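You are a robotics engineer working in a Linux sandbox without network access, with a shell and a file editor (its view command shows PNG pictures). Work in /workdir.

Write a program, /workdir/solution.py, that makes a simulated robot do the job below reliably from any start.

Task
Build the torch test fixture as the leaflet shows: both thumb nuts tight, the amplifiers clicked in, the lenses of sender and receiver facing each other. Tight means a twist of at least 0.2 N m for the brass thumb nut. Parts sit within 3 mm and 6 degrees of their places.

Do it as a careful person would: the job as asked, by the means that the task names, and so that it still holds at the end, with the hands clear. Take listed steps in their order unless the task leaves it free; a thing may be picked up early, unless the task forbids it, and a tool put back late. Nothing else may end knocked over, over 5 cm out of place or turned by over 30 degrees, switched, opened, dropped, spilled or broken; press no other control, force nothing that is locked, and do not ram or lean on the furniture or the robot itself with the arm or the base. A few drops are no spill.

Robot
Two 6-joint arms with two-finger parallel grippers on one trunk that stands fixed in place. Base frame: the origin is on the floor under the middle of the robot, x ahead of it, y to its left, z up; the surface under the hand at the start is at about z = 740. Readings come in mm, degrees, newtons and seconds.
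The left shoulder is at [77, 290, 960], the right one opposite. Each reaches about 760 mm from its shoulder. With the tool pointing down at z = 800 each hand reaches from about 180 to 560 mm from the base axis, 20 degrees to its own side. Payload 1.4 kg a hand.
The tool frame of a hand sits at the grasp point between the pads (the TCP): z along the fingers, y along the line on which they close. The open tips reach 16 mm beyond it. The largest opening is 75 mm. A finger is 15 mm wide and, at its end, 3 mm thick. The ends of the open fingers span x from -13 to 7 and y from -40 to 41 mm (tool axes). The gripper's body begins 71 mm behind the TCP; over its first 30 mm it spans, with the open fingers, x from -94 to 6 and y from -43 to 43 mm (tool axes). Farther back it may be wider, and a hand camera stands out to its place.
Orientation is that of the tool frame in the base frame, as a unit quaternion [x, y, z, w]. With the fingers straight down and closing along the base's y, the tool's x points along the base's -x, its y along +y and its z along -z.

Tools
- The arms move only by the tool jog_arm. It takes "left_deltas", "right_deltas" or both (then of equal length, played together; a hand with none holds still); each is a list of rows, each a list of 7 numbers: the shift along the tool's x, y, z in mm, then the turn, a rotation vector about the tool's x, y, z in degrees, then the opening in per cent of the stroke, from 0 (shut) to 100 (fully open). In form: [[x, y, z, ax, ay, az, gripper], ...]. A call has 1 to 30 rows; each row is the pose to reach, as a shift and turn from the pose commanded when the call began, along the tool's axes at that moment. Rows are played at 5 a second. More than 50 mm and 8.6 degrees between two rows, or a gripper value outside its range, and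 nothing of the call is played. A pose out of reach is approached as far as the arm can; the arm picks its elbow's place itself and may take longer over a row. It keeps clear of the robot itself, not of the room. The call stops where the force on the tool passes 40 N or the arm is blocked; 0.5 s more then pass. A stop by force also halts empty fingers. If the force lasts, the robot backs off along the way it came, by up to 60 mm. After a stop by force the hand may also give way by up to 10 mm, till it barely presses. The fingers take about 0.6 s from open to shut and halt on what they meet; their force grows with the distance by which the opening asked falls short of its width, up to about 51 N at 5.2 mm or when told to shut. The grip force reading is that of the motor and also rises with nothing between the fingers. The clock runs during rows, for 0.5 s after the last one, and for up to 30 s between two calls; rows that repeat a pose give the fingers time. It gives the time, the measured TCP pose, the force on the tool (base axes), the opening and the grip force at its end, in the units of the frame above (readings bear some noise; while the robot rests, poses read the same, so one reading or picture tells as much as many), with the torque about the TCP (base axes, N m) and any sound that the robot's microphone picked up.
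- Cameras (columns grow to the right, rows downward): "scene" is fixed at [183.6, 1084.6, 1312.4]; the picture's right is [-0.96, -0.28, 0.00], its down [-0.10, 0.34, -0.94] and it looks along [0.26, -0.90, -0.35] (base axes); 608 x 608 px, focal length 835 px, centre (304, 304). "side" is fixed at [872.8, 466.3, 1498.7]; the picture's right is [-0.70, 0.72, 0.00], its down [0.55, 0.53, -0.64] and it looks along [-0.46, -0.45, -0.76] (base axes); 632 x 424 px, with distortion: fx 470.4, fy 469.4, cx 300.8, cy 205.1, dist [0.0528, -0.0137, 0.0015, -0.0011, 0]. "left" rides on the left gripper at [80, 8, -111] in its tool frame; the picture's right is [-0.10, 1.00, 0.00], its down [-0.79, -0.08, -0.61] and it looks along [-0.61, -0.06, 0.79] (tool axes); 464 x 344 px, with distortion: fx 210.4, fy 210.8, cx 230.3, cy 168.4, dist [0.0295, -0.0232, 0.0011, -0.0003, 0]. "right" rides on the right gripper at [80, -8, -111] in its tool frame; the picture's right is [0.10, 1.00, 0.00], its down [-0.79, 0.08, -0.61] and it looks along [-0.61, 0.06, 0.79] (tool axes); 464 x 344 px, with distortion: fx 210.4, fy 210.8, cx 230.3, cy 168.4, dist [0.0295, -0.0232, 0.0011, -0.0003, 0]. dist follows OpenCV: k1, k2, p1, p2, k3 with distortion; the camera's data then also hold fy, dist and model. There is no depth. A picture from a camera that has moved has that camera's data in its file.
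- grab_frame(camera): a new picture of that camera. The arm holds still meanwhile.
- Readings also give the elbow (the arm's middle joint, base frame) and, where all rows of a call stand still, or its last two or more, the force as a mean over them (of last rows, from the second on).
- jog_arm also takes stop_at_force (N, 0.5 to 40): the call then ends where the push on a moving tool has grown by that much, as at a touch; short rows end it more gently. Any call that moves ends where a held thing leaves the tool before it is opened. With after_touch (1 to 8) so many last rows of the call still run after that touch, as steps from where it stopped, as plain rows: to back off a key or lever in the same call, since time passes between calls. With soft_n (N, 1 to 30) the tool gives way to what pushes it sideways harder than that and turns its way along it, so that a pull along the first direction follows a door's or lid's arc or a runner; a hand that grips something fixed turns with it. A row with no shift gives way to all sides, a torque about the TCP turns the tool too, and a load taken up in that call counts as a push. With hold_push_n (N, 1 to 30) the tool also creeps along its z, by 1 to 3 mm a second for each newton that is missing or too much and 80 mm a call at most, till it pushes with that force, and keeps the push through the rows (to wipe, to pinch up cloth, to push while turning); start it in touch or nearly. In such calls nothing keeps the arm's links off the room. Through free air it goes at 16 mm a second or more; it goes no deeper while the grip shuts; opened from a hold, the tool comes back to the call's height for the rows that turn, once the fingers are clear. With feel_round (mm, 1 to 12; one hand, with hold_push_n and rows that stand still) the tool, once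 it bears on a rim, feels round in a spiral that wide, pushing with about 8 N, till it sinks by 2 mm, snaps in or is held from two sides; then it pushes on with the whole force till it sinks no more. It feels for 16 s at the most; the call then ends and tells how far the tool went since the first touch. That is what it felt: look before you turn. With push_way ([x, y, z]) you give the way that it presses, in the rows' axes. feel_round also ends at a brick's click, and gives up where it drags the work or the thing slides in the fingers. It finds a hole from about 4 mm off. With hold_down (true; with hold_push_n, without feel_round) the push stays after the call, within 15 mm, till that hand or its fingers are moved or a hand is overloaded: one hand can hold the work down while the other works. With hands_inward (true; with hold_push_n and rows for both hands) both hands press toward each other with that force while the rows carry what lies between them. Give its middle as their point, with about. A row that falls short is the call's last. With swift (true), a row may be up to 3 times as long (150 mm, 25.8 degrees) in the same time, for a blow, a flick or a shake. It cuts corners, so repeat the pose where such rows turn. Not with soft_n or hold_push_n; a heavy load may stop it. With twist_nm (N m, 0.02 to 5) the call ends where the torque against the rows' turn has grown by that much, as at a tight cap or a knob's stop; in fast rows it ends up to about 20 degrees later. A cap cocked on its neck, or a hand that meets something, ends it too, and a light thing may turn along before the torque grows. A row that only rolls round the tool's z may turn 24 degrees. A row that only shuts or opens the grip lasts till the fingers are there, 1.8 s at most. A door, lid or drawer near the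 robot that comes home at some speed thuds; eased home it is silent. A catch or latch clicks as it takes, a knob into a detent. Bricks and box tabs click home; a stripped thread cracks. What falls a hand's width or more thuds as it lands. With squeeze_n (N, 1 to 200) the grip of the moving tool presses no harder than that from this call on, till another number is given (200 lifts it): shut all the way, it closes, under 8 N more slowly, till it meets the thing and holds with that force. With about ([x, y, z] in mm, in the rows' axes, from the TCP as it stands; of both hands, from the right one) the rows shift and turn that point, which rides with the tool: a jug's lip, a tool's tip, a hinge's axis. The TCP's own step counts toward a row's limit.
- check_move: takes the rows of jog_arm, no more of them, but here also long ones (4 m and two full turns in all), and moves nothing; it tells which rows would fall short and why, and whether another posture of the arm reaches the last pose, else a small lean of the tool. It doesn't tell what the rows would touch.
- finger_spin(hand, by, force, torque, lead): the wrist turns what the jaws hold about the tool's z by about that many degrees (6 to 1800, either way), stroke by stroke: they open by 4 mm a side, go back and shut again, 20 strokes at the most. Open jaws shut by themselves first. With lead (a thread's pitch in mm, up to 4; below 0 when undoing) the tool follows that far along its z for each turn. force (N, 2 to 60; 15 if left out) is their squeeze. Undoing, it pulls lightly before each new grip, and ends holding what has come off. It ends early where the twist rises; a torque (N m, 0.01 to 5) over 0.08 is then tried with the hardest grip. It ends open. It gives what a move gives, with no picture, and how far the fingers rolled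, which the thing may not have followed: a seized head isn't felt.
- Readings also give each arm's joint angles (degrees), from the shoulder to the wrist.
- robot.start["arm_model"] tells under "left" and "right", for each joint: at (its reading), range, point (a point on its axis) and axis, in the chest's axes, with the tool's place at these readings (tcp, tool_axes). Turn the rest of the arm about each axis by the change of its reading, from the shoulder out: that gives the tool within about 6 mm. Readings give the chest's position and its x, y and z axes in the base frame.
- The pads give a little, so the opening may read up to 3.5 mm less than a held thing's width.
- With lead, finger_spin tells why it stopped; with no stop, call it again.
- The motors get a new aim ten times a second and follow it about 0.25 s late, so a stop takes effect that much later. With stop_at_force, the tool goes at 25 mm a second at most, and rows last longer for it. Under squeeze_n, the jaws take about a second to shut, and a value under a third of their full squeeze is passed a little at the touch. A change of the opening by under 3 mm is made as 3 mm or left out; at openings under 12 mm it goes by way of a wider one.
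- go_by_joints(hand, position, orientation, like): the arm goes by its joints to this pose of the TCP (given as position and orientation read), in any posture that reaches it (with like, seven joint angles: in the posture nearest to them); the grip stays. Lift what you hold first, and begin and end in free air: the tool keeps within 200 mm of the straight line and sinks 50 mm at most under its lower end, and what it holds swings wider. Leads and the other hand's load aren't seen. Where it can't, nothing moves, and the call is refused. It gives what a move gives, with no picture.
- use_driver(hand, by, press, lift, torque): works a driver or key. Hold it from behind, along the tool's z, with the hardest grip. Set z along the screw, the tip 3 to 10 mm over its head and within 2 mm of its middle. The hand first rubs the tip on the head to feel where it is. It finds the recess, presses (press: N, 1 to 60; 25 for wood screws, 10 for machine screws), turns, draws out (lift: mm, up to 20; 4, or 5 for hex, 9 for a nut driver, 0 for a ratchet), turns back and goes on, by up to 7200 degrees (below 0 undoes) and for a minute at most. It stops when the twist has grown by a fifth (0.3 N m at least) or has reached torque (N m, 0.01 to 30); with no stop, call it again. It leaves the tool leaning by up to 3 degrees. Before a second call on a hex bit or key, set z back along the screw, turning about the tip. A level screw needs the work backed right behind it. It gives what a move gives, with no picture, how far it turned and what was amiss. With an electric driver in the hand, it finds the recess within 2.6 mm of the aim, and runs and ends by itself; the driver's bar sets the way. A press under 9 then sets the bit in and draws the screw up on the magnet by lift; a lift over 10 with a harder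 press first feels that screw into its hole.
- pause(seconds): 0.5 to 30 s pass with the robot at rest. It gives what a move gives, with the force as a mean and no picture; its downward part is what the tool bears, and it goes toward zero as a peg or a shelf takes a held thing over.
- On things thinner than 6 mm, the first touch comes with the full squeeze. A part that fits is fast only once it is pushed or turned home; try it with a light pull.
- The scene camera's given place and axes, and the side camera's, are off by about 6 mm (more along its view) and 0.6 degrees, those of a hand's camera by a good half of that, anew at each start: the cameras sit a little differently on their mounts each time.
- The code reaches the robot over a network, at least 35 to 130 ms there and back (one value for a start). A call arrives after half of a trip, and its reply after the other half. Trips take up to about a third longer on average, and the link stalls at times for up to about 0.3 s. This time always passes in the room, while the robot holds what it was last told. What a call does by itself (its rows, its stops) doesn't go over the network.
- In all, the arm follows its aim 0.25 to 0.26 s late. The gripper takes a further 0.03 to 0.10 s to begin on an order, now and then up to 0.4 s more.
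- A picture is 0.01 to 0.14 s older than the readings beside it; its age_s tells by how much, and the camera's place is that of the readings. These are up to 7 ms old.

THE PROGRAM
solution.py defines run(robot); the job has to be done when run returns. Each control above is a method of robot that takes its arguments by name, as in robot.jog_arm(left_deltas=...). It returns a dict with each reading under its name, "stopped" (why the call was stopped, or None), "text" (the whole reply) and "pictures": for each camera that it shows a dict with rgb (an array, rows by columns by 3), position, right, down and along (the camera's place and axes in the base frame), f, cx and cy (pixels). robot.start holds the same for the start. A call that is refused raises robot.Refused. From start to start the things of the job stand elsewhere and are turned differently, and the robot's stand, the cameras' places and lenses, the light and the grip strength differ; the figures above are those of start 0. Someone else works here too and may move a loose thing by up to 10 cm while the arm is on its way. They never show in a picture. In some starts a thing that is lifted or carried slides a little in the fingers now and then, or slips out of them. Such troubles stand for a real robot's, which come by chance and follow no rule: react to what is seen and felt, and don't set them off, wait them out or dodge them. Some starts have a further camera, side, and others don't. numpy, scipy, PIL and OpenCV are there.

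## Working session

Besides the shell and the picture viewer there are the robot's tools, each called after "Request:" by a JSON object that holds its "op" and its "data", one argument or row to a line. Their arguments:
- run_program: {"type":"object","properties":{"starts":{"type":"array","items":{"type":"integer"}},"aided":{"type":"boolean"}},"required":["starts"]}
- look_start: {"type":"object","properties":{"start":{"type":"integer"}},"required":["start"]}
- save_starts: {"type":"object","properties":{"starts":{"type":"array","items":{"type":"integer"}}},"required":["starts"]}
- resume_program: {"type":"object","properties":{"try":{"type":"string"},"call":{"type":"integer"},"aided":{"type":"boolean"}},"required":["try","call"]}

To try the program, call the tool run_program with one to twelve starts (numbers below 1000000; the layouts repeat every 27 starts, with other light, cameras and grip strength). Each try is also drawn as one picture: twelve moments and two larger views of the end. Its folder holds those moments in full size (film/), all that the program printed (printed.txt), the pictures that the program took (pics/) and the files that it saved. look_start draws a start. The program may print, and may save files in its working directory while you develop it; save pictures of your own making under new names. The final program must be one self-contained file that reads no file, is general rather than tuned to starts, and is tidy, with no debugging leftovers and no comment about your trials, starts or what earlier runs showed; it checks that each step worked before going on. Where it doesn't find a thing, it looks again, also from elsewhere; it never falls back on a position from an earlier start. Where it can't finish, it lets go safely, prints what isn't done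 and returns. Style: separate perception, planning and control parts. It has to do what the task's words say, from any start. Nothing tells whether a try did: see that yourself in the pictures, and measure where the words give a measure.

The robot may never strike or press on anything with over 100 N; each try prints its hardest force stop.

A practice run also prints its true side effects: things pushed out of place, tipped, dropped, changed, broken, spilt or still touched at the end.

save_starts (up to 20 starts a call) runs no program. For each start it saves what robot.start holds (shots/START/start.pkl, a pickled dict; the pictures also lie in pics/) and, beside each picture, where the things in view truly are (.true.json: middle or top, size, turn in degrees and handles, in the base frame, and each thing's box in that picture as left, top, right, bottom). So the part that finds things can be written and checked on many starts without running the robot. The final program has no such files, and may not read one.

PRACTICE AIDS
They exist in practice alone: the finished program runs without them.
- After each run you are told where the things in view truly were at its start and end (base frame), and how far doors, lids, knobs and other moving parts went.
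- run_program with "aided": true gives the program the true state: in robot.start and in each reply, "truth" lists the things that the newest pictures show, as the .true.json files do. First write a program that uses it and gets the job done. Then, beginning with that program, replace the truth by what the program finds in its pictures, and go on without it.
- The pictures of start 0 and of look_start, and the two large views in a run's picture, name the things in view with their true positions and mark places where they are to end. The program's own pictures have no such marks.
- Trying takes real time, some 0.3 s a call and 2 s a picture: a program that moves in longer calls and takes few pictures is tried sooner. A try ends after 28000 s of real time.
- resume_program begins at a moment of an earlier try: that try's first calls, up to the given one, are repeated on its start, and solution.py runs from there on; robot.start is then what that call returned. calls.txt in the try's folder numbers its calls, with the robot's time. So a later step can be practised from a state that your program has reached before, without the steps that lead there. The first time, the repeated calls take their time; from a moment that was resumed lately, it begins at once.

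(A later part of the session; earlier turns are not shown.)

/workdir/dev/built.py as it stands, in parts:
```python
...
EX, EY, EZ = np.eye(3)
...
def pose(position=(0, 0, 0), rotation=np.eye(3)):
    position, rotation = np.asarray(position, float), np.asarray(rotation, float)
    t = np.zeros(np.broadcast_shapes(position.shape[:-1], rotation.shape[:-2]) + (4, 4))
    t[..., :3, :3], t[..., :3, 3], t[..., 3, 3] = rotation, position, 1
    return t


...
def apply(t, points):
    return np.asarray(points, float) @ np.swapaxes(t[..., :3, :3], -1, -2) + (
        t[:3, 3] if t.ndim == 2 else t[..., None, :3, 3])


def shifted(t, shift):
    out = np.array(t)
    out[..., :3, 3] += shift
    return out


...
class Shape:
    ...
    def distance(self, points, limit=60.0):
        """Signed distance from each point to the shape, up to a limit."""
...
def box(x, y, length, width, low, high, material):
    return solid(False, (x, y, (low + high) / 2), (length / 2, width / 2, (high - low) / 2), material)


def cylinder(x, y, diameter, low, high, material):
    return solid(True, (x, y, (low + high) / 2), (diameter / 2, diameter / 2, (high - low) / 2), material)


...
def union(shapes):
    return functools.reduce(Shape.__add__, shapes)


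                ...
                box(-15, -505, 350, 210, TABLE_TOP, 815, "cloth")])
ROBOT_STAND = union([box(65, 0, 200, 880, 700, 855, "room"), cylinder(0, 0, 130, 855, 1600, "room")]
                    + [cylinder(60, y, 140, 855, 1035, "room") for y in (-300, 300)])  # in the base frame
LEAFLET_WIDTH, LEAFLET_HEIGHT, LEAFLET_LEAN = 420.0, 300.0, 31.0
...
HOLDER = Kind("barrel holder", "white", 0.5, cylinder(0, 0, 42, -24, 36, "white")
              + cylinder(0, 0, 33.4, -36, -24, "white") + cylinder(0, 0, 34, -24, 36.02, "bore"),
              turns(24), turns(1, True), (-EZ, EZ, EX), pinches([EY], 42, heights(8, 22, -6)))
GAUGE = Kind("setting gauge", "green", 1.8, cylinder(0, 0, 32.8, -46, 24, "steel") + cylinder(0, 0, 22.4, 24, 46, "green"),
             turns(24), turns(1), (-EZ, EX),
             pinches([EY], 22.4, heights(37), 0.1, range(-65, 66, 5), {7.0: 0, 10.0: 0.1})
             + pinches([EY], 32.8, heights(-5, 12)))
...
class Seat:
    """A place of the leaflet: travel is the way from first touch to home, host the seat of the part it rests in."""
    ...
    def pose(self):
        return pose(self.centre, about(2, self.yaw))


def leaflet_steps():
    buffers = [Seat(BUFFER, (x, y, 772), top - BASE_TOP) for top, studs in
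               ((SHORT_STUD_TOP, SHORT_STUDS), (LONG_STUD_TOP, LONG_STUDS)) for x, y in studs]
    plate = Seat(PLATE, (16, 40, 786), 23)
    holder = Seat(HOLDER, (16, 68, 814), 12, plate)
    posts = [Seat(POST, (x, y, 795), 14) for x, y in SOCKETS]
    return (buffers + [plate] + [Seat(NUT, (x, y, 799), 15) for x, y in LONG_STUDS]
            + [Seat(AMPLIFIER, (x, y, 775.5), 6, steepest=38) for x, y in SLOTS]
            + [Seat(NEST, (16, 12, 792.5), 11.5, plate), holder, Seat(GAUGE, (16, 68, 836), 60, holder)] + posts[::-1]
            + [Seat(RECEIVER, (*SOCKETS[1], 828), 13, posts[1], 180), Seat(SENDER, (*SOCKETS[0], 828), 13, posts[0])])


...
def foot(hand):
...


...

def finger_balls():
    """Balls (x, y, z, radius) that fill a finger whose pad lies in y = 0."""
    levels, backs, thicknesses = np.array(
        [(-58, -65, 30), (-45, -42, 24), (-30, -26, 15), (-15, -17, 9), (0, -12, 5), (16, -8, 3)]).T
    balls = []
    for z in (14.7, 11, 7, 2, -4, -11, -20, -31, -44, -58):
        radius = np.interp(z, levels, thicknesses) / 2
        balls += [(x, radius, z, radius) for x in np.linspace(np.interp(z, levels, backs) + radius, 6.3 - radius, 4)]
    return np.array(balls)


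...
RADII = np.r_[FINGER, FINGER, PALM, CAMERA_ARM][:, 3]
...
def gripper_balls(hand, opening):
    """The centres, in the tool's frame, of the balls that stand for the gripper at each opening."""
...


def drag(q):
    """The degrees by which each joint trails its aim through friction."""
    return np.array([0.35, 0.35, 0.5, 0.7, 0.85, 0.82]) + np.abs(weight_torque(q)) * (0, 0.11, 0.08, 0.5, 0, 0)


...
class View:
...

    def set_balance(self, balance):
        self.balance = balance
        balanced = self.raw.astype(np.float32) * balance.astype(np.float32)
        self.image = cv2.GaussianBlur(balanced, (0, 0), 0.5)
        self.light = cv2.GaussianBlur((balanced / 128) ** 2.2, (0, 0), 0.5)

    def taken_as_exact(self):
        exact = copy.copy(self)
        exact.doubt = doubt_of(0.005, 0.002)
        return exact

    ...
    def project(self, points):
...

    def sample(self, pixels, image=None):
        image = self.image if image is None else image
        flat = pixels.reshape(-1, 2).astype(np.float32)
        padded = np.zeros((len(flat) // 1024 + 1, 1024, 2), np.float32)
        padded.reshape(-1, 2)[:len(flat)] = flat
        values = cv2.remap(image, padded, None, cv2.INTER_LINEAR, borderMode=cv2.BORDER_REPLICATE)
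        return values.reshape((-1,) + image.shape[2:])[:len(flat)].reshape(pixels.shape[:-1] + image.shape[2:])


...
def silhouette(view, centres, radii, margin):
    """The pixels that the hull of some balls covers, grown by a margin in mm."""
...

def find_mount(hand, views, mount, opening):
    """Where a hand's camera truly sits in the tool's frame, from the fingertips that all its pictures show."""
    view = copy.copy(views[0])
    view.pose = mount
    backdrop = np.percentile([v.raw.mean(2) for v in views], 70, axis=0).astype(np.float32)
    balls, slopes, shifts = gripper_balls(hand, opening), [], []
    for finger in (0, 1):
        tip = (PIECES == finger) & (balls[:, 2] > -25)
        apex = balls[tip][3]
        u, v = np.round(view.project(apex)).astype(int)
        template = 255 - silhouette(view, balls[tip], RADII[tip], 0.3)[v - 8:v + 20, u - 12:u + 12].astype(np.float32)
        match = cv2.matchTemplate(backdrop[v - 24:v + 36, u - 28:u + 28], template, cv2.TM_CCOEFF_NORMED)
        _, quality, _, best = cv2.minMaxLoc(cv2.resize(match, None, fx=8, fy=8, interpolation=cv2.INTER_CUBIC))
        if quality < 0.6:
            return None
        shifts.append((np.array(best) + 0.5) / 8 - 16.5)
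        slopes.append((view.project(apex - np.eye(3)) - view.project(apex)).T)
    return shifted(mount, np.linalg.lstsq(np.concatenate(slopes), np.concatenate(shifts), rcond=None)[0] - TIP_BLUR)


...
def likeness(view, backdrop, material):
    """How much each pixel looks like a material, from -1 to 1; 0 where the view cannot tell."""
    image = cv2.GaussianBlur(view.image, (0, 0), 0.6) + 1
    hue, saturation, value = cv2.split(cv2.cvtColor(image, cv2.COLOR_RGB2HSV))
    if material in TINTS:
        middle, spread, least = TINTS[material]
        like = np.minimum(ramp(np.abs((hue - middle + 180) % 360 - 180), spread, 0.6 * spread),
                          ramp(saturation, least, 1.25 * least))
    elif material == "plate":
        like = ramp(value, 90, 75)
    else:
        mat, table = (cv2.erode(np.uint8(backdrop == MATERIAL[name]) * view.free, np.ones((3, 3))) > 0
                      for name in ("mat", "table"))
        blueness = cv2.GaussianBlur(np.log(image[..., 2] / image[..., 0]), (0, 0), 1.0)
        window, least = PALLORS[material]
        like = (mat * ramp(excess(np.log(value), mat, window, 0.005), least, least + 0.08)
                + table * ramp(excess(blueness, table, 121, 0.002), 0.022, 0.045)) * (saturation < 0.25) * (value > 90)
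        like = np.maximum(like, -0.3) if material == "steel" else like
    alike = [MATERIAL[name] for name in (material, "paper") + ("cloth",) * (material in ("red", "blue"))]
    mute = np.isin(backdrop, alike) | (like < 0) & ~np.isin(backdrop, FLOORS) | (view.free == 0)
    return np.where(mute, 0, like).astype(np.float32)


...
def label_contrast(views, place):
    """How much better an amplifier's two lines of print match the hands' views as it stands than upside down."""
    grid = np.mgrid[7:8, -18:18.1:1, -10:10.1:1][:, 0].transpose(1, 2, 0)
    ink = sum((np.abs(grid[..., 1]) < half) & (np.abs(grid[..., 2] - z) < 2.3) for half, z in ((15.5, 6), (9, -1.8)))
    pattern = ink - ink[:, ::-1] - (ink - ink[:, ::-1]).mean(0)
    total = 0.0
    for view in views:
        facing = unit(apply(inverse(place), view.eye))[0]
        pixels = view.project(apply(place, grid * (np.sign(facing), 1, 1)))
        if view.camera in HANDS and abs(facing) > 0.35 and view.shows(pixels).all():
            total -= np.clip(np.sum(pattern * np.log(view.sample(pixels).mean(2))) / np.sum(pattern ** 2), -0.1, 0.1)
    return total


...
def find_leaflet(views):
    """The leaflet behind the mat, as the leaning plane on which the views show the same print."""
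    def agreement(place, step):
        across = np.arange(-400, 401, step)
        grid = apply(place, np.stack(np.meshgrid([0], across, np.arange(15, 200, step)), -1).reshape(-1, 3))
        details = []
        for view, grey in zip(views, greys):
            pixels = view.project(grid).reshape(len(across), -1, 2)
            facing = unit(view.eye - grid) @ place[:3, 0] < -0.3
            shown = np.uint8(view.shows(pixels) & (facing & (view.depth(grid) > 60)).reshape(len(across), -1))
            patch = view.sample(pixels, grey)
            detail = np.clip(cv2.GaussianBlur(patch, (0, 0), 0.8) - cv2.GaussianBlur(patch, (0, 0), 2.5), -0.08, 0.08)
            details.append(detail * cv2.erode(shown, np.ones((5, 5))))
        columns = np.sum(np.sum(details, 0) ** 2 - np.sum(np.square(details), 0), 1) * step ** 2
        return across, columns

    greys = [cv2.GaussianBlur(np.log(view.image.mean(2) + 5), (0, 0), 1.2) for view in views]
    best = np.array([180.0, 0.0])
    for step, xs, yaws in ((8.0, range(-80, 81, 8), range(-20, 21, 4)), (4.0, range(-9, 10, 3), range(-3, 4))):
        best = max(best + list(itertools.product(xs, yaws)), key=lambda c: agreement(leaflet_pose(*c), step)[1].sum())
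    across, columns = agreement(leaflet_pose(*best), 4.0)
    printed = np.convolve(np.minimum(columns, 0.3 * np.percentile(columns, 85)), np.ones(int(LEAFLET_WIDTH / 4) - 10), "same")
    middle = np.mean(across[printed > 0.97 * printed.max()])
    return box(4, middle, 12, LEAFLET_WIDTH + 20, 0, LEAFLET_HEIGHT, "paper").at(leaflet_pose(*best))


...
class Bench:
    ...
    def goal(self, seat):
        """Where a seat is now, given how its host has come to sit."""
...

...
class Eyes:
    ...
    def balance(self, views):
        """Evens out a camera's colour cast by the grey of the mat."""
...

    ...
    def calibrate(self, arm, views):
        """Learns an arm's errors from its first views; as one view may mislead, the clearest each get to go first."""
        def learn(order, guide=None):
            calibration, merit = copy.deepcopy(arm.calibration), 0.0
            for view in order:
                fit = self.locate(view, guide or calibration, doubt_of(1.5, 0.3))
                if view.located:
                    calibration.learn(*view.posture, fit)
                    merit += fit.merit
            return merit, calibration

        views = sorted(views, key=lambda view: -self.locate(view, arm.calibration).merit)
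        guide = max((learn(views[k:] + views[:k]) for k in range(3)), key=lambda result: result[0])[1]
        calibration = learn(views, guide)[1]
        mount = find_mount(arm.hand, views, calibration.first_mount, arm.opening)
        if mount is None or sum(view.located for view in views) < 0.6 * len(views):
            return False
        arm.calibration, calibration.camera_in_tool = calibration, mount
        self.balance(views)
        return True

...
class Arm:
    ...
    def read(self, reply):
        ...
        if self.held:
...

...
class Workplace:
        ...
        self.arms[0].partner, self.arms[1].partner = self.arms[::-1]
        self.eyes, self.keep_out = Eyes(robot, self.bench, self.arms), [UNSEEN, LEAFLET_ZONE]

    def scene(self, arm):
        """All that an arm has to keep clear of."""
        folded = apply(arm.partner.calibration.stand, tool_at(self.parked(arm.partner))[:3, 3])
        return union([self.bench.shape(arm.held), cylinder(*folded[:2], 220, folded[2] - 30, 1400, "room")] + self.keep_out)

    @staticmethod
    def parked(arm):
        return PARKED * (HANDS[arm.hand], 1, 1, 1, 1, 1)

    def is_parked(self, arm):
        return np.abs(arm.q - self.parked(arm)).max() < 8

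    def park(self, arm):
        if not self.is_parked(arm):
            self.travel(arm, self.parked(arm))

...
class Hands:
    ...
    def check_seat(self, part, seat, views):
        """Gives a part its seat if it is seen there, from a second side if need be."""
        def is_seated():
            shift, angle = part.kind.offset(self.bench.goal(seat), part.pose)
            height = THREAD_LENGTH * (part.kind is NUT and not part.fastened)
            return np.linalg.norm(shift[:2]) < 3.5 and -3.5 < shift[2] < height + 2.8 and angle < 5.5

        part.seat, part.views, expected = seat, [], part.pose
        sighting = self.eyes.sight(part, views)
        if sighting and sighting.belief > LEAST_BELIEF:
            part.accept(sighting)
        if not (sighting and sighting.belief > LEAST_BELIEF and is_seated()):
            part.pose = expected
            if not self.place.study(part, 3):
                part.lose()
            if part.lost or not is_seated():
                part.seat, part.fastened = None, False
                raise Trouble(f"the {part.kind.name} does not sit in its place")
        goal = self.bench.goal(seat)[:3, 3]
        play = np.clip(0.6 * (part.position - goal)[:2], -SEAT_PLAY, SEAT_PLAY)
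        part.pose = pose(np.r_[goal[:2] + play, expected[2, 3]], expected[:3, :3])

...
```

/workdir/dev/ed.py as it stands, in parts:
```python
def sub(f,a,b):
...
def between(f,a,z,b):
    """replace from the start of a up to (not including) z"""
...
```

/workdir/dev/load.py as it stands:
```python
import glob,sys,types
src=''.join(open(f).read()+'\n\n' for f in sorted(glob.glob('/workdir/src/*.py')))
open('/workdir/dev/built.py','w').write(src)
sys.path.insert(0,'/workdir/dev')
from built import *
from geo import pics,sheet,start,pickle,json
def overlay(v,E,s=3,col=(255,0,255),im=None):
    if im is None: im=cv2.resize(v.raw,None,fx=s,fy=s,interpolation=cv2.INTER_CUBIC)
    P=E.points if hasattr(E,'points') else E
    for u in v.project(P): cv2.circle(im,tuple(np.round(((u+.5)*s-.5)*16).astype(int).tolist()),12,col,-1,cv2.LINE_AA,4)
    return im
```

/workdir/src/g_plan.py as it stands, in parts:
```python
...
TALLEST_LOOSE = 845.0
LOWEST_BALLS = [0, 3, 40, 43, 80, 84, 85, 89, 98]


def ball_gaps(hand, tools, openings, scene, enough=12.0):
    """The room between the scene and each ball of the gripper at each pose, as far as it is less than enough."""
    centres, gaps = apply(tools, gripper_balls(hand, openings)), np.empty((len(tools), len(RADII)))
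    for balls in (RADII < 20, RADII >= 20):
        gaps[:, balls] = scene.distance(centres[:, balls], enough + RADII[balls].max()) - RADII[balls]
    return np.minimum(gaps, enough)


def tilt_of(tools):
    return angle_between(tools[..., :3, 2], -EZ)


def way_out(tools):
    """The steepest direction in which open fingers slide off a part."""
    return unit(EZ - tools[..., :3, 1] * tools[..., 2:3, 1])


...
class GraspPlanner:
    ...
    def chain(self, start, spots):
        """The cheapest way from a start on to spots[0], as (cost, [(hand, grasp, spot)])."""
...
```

View /workdir/v/t7.png

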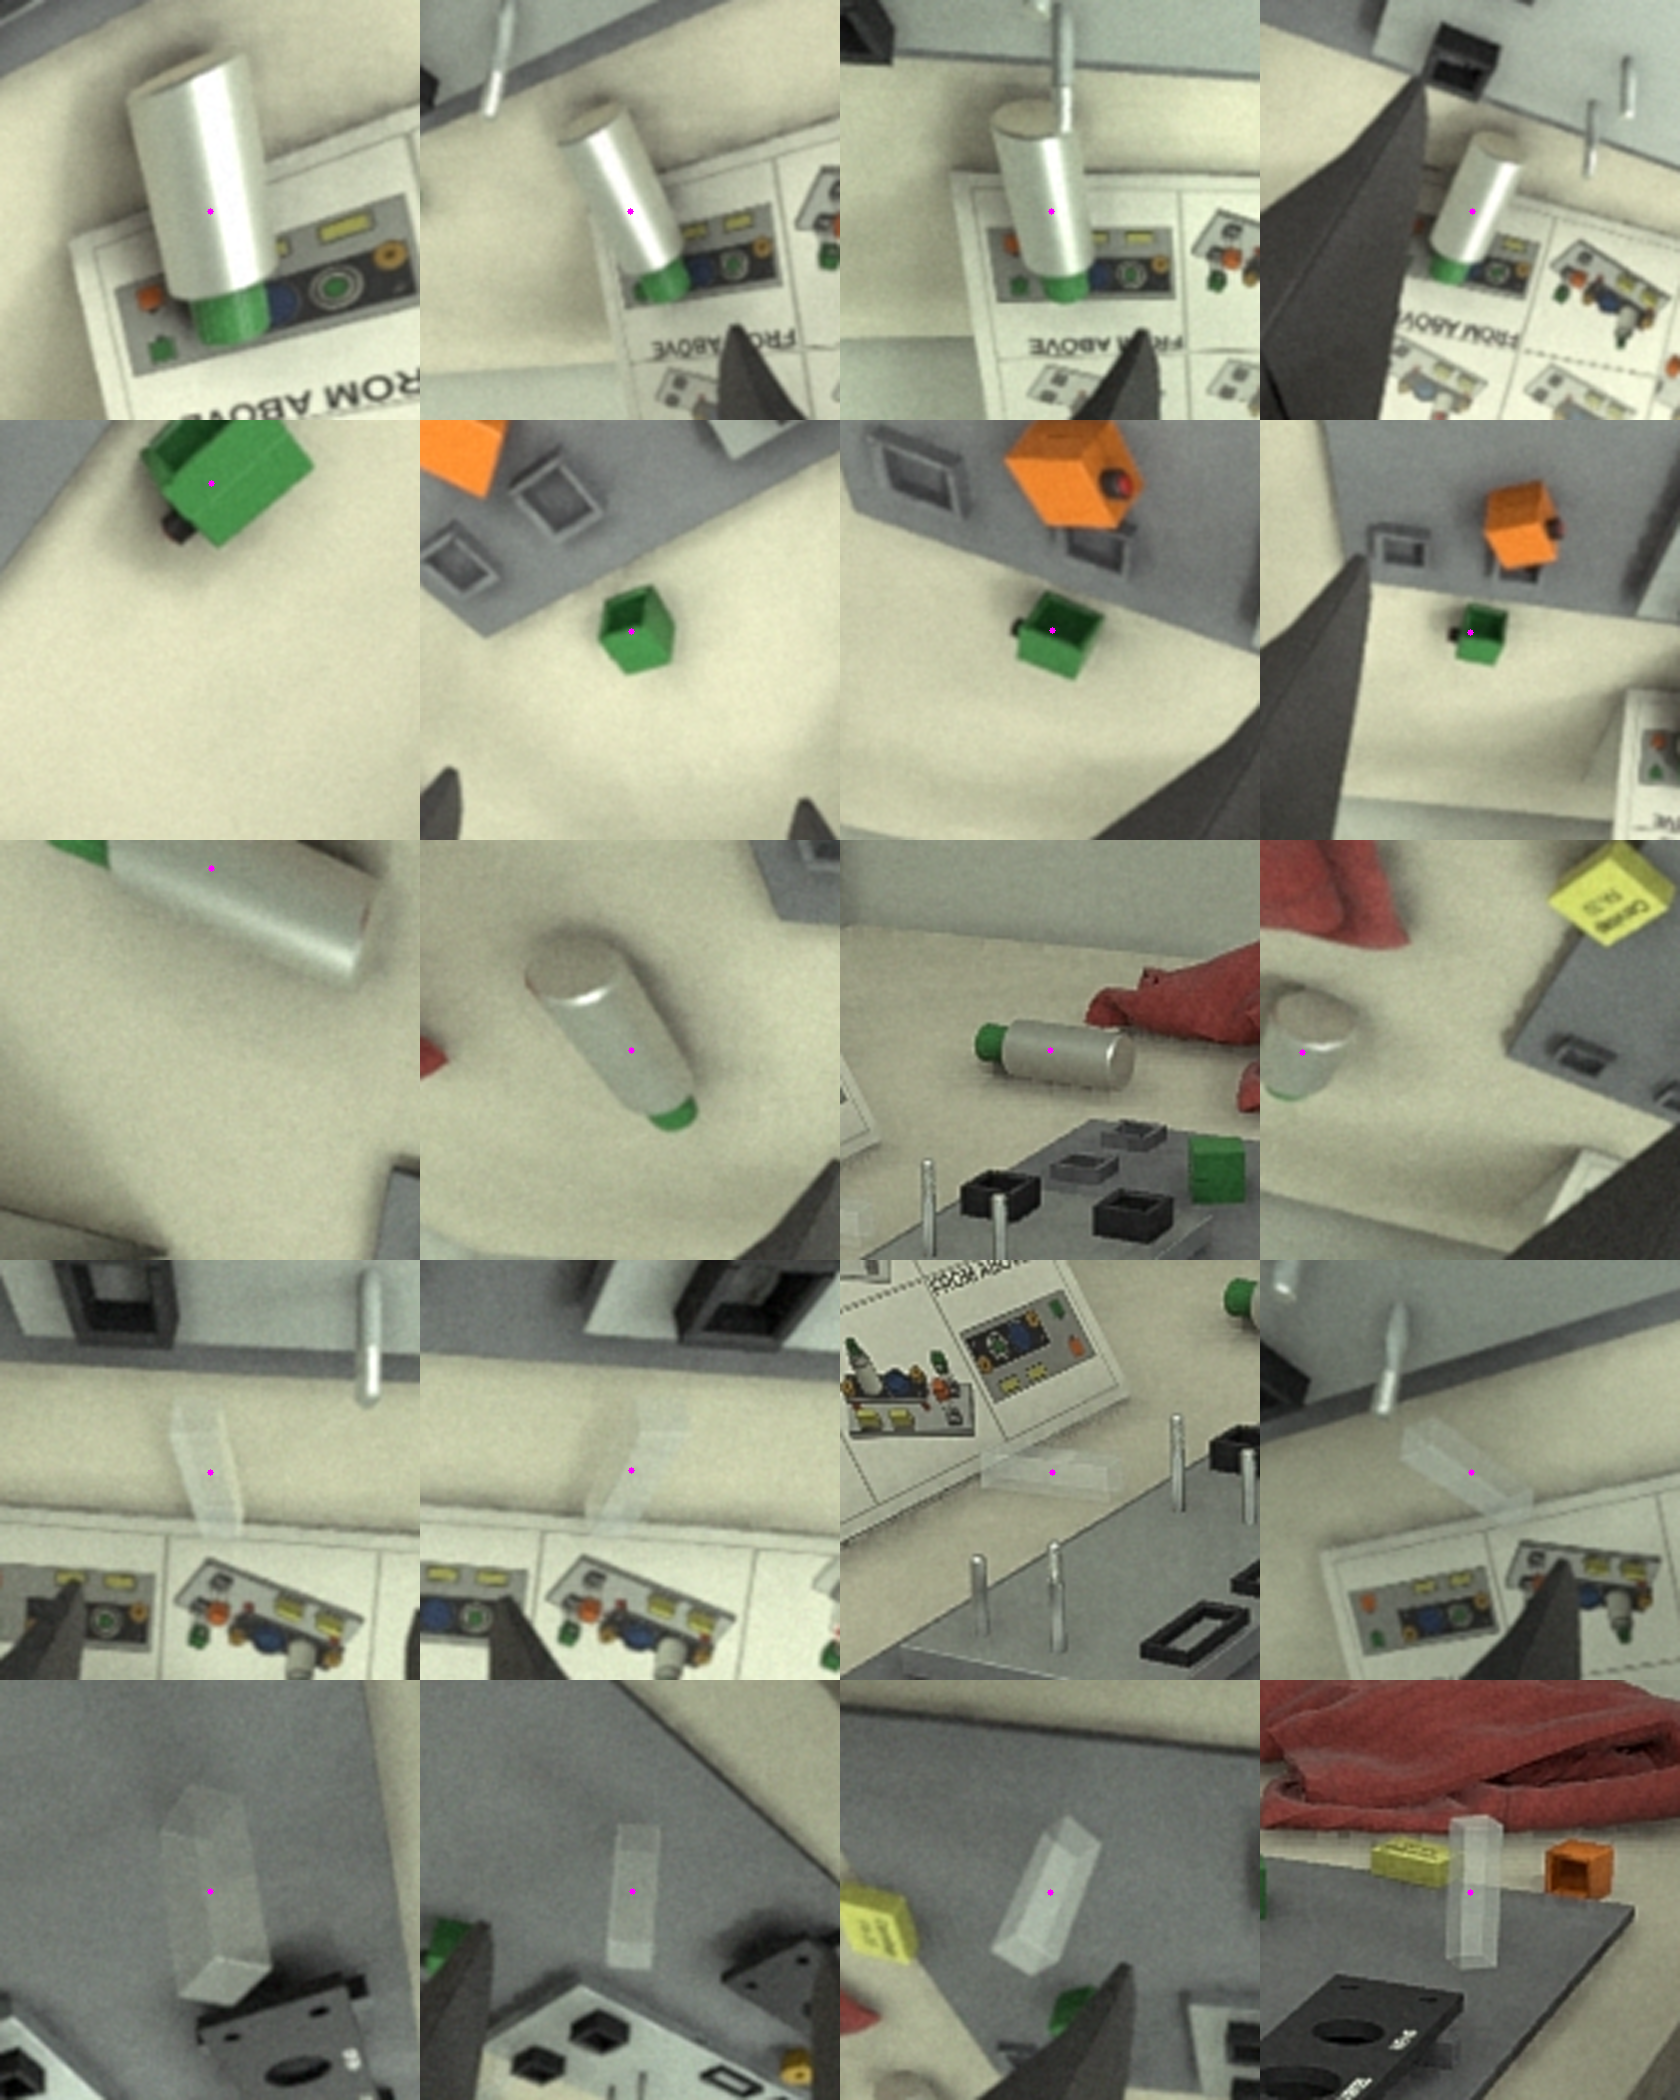

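```bash
cd /workdir/dev && export OMP_NUM_THREADS=1
cat > e30.py <<'EOF'
from ed import *
# hull
between('c_arm','def finger_balls():','PALM =','''def finger_balls(profile, across):
    """Balls (x, y, z, radius) that fill a finger whose pad lies in y = 0, from rows of its level, back and thickness."""
    levels, backs, thicknesses = np.array(profile).T
    balls = []
    for z in (14.7, 11, 7, 2, -4, -11, -20, -31, -44, -58):
        radius = np.interp(z, levels, thicknesses) / 2
        balls += [(x, radius, z, radius) for x in np.linspace(np.interp(z, levels, backs) + radius, 6.3 - radius, across)]
    return np.array(balls)


FINGER = finger_balls([(-58, -95, 23), (16, -8, 3)], 5)  # with the hollow behind its curved back
FINGERTIP = finger_balls([(-30, -26, 15), (-15, -17, 9), (0, -12, 5), (16, -8, 3)], 4)[:28]  # as it looks
''')
sub('c_arm','''def drag(q):''','''def ball_gaps(hand, tools, openings, scene, enough=12.0):
    """The room between the scene and each ball of the gripper at each pose, as far as it is less than enough."""
    centres, gaps = apply(tools, gripper_balls(hand, openings)), np.empty((len(tools), len(RADII)))
    for balls in (RADII < 20, RADII >= 20):
        gaps[:, balls] = scene.distance(centres[:, balls], enough + RADII[balls].max()) - RADII[balls]
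    return np.minimum(gaps, enough)


def body_room(hand, postures, opening):
    """The room between a hand and the robot's stand, as the robot reckons it when it keeps clear of itself."""
    points, _, tools = chain(postures)
    gaps = ball_gaps(hand, shifted(tools, foot(hand)), opening * np.ones(len(tools)), ROBOT_STAND, 32.0)
    return np.minimum(gaps.min(1, initial=32), ROBOT_STAND.distance(points[:, 3] + foot(hand), 80.0) - 45)


def drag(q):''')
between('g_plan','LOWEST_BALLS =','def tilt_of','''CORNERS = np.r_[[0, 4, 49, 45], len(FINGER) + np.array([0, 4, 49, 45]), 2 * len(FINGER) + np.array([0, 4, 5, 9, 18])]


''')
s=open('../src/g_plan.py').read().replace('LOWEST_BALLS','CORNERS'); open('../src/g_plan.py','w').write(s)
sub('b_things','''ROBOT_STAND = union([box(65, 0, 200, 880, 700, 855, "room"), cylinder(0, 0, 130, 855, 1600, "room")]
                    + [cylinder(60, y, 140, 855, 1035, "room") for y in (-300, 300)])  # in the base frame''',
'''ROBOT_STAND = union([box(65, 0, 200, 870, 792, 853, "room"), cylinder(0, 0, 90, 853, 1600, "room")]
                    + [cylinder(60, y, 116, 853, 1030, "room") for y in (-300, 300)])  # in the base frame''')
sub('b_things','cylinder(0, 0, 34, -24, 36.02, "bore")','cylinder(0, 0, 34, -19, 36.02, "bore")')
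sub('b_things','Seat(GAUGE, (16, 68, 836), 60, holder)','Seat(GAUGE, (16, 68, 841), 55, holder)')
between('d_vision','    balls, slopes, shifts = gripper_balls','        match =','''    slopes, shifts = [], []
    for side in (1, -1):
        balls = (FINGERTIP[:, :3] + opening / 2 * EY) * (1, side, 1)
        apex = balls[3]
        u, v = np.round(view.project(apex)).astype(int)
        template = 255 - silhouette(view, balls, FINGERTIP[:, 3], 0.3)[v - 8:v + 20, u - 12:u + 12].astype(np.float32)
''')
sub('d_vision','def find_mount(hand, views','def find_mount(views'); sub('f_eyes','find_mount(arm.hand, views','find_mount(views')
# memory
between('d_vision','    def set_balance','    def taken_as_exact','''    def set_balance(self, balance):
        self.balance = balance.astype(np.float32)
        self.light = cv2.GaussianBlur((self.raw * self.balance / 128) ** 2.2, (0, 0), 0.5)

    def image(self, blur):
        return cv2.GaussianBlur(self.raw * self.balance, (0, 0), blur)

''')
sub('d_vision','''    def sample(self, pixels, image=None):
        image = self.image if image is None else image
''','''    @staticmethod
    def sample(pixels, image):
''')
sub('e_find','cv2.GaussianBlur(view.image, (0, 0), 0.6) + 1','view.image(0.78) + 1')
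sub('e_find','''            total -= np.clip(np.sum(pattern * np.log(view.sample(pixels).mean(2))) / np.sum(pattern ** 2), -0.1, 0.1)''',
'''            brightness = np.log(view.sample(pixels, view.light).mean(2) + 1e-3) / 2.2
            total -= np.clip(np.sum(pattern * brightness) / np.sum(pattern ** 2), -0.1, 0.1)''')
sub('e_find','cv2.GaussianBlur(np.log(view.image.mean(2) + 5), (0, 0), 1.2)','np.log(view.image(1.3).mean(2) + 5)')
sub('j_skills','''        part.pose = pose(np.r_[goal[:2] + play, expected[2, 3]], expected[:3, :3])''','''        part.pose, part.views = pose(np.r_[goal[:2] + play, expected[2, 3]], expected[:3, :3]), []''')
EOF
cat ed.py; python3 e30.py; grep -n "\.image\|\.sample(" ../src/*.py load.py | cut -c1-170
```

```text
def sub(f,a,b):
    f='/workdir/'+(f if '/' in f else 'src/'+f+'.py'); s=open(f).read(); assert s.count(a)==1,(f,s.count(a),a[:80]); open(f,'w').write(s.replace(a,b))
def between(f,a,z,b):
    """replace from the start of a up to (not including) z"""
    f='/workdir/'+(f if '/' in f else 'src/'+f+'.py'); s=open(f).read(); assert s.count(a)==1,(f,s.count(a),a[:80]); i=s.index(a); j=len(s) if z is None else s.index(z,i+1); open(f,'w').write(s[:i]+b+s[j:])
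../src/d_vision.py:132:    colours = sum(view.sample(line + s * sideways, view.light) for s in (-1, 0, 1)) / 3
../src/d_vision.py:271:    return 110 / np.median(view.sample(on_mat, view.raw), 0) if len(on_mat) > 60 else None
../src/e_find.py:34:    image = view.image(0.78) + 1
../src/e_find.py:91:            brightness = np.log(view.sample(pixels, view.light).mean(2) + 1e-3) / 2.2
../src/e_find.py:157:        votes = np.array([view.sample(pixels, self.maps[view, material]) * view.shows(pixels) * (view.depth(points) > 40)
../src/e_find.py:244:            patch = view.sample(pixels, grey)
../src/e_find.py:250:    greys = [np.log(view.image(1.3).mean(2) + 5) for view in views]
```

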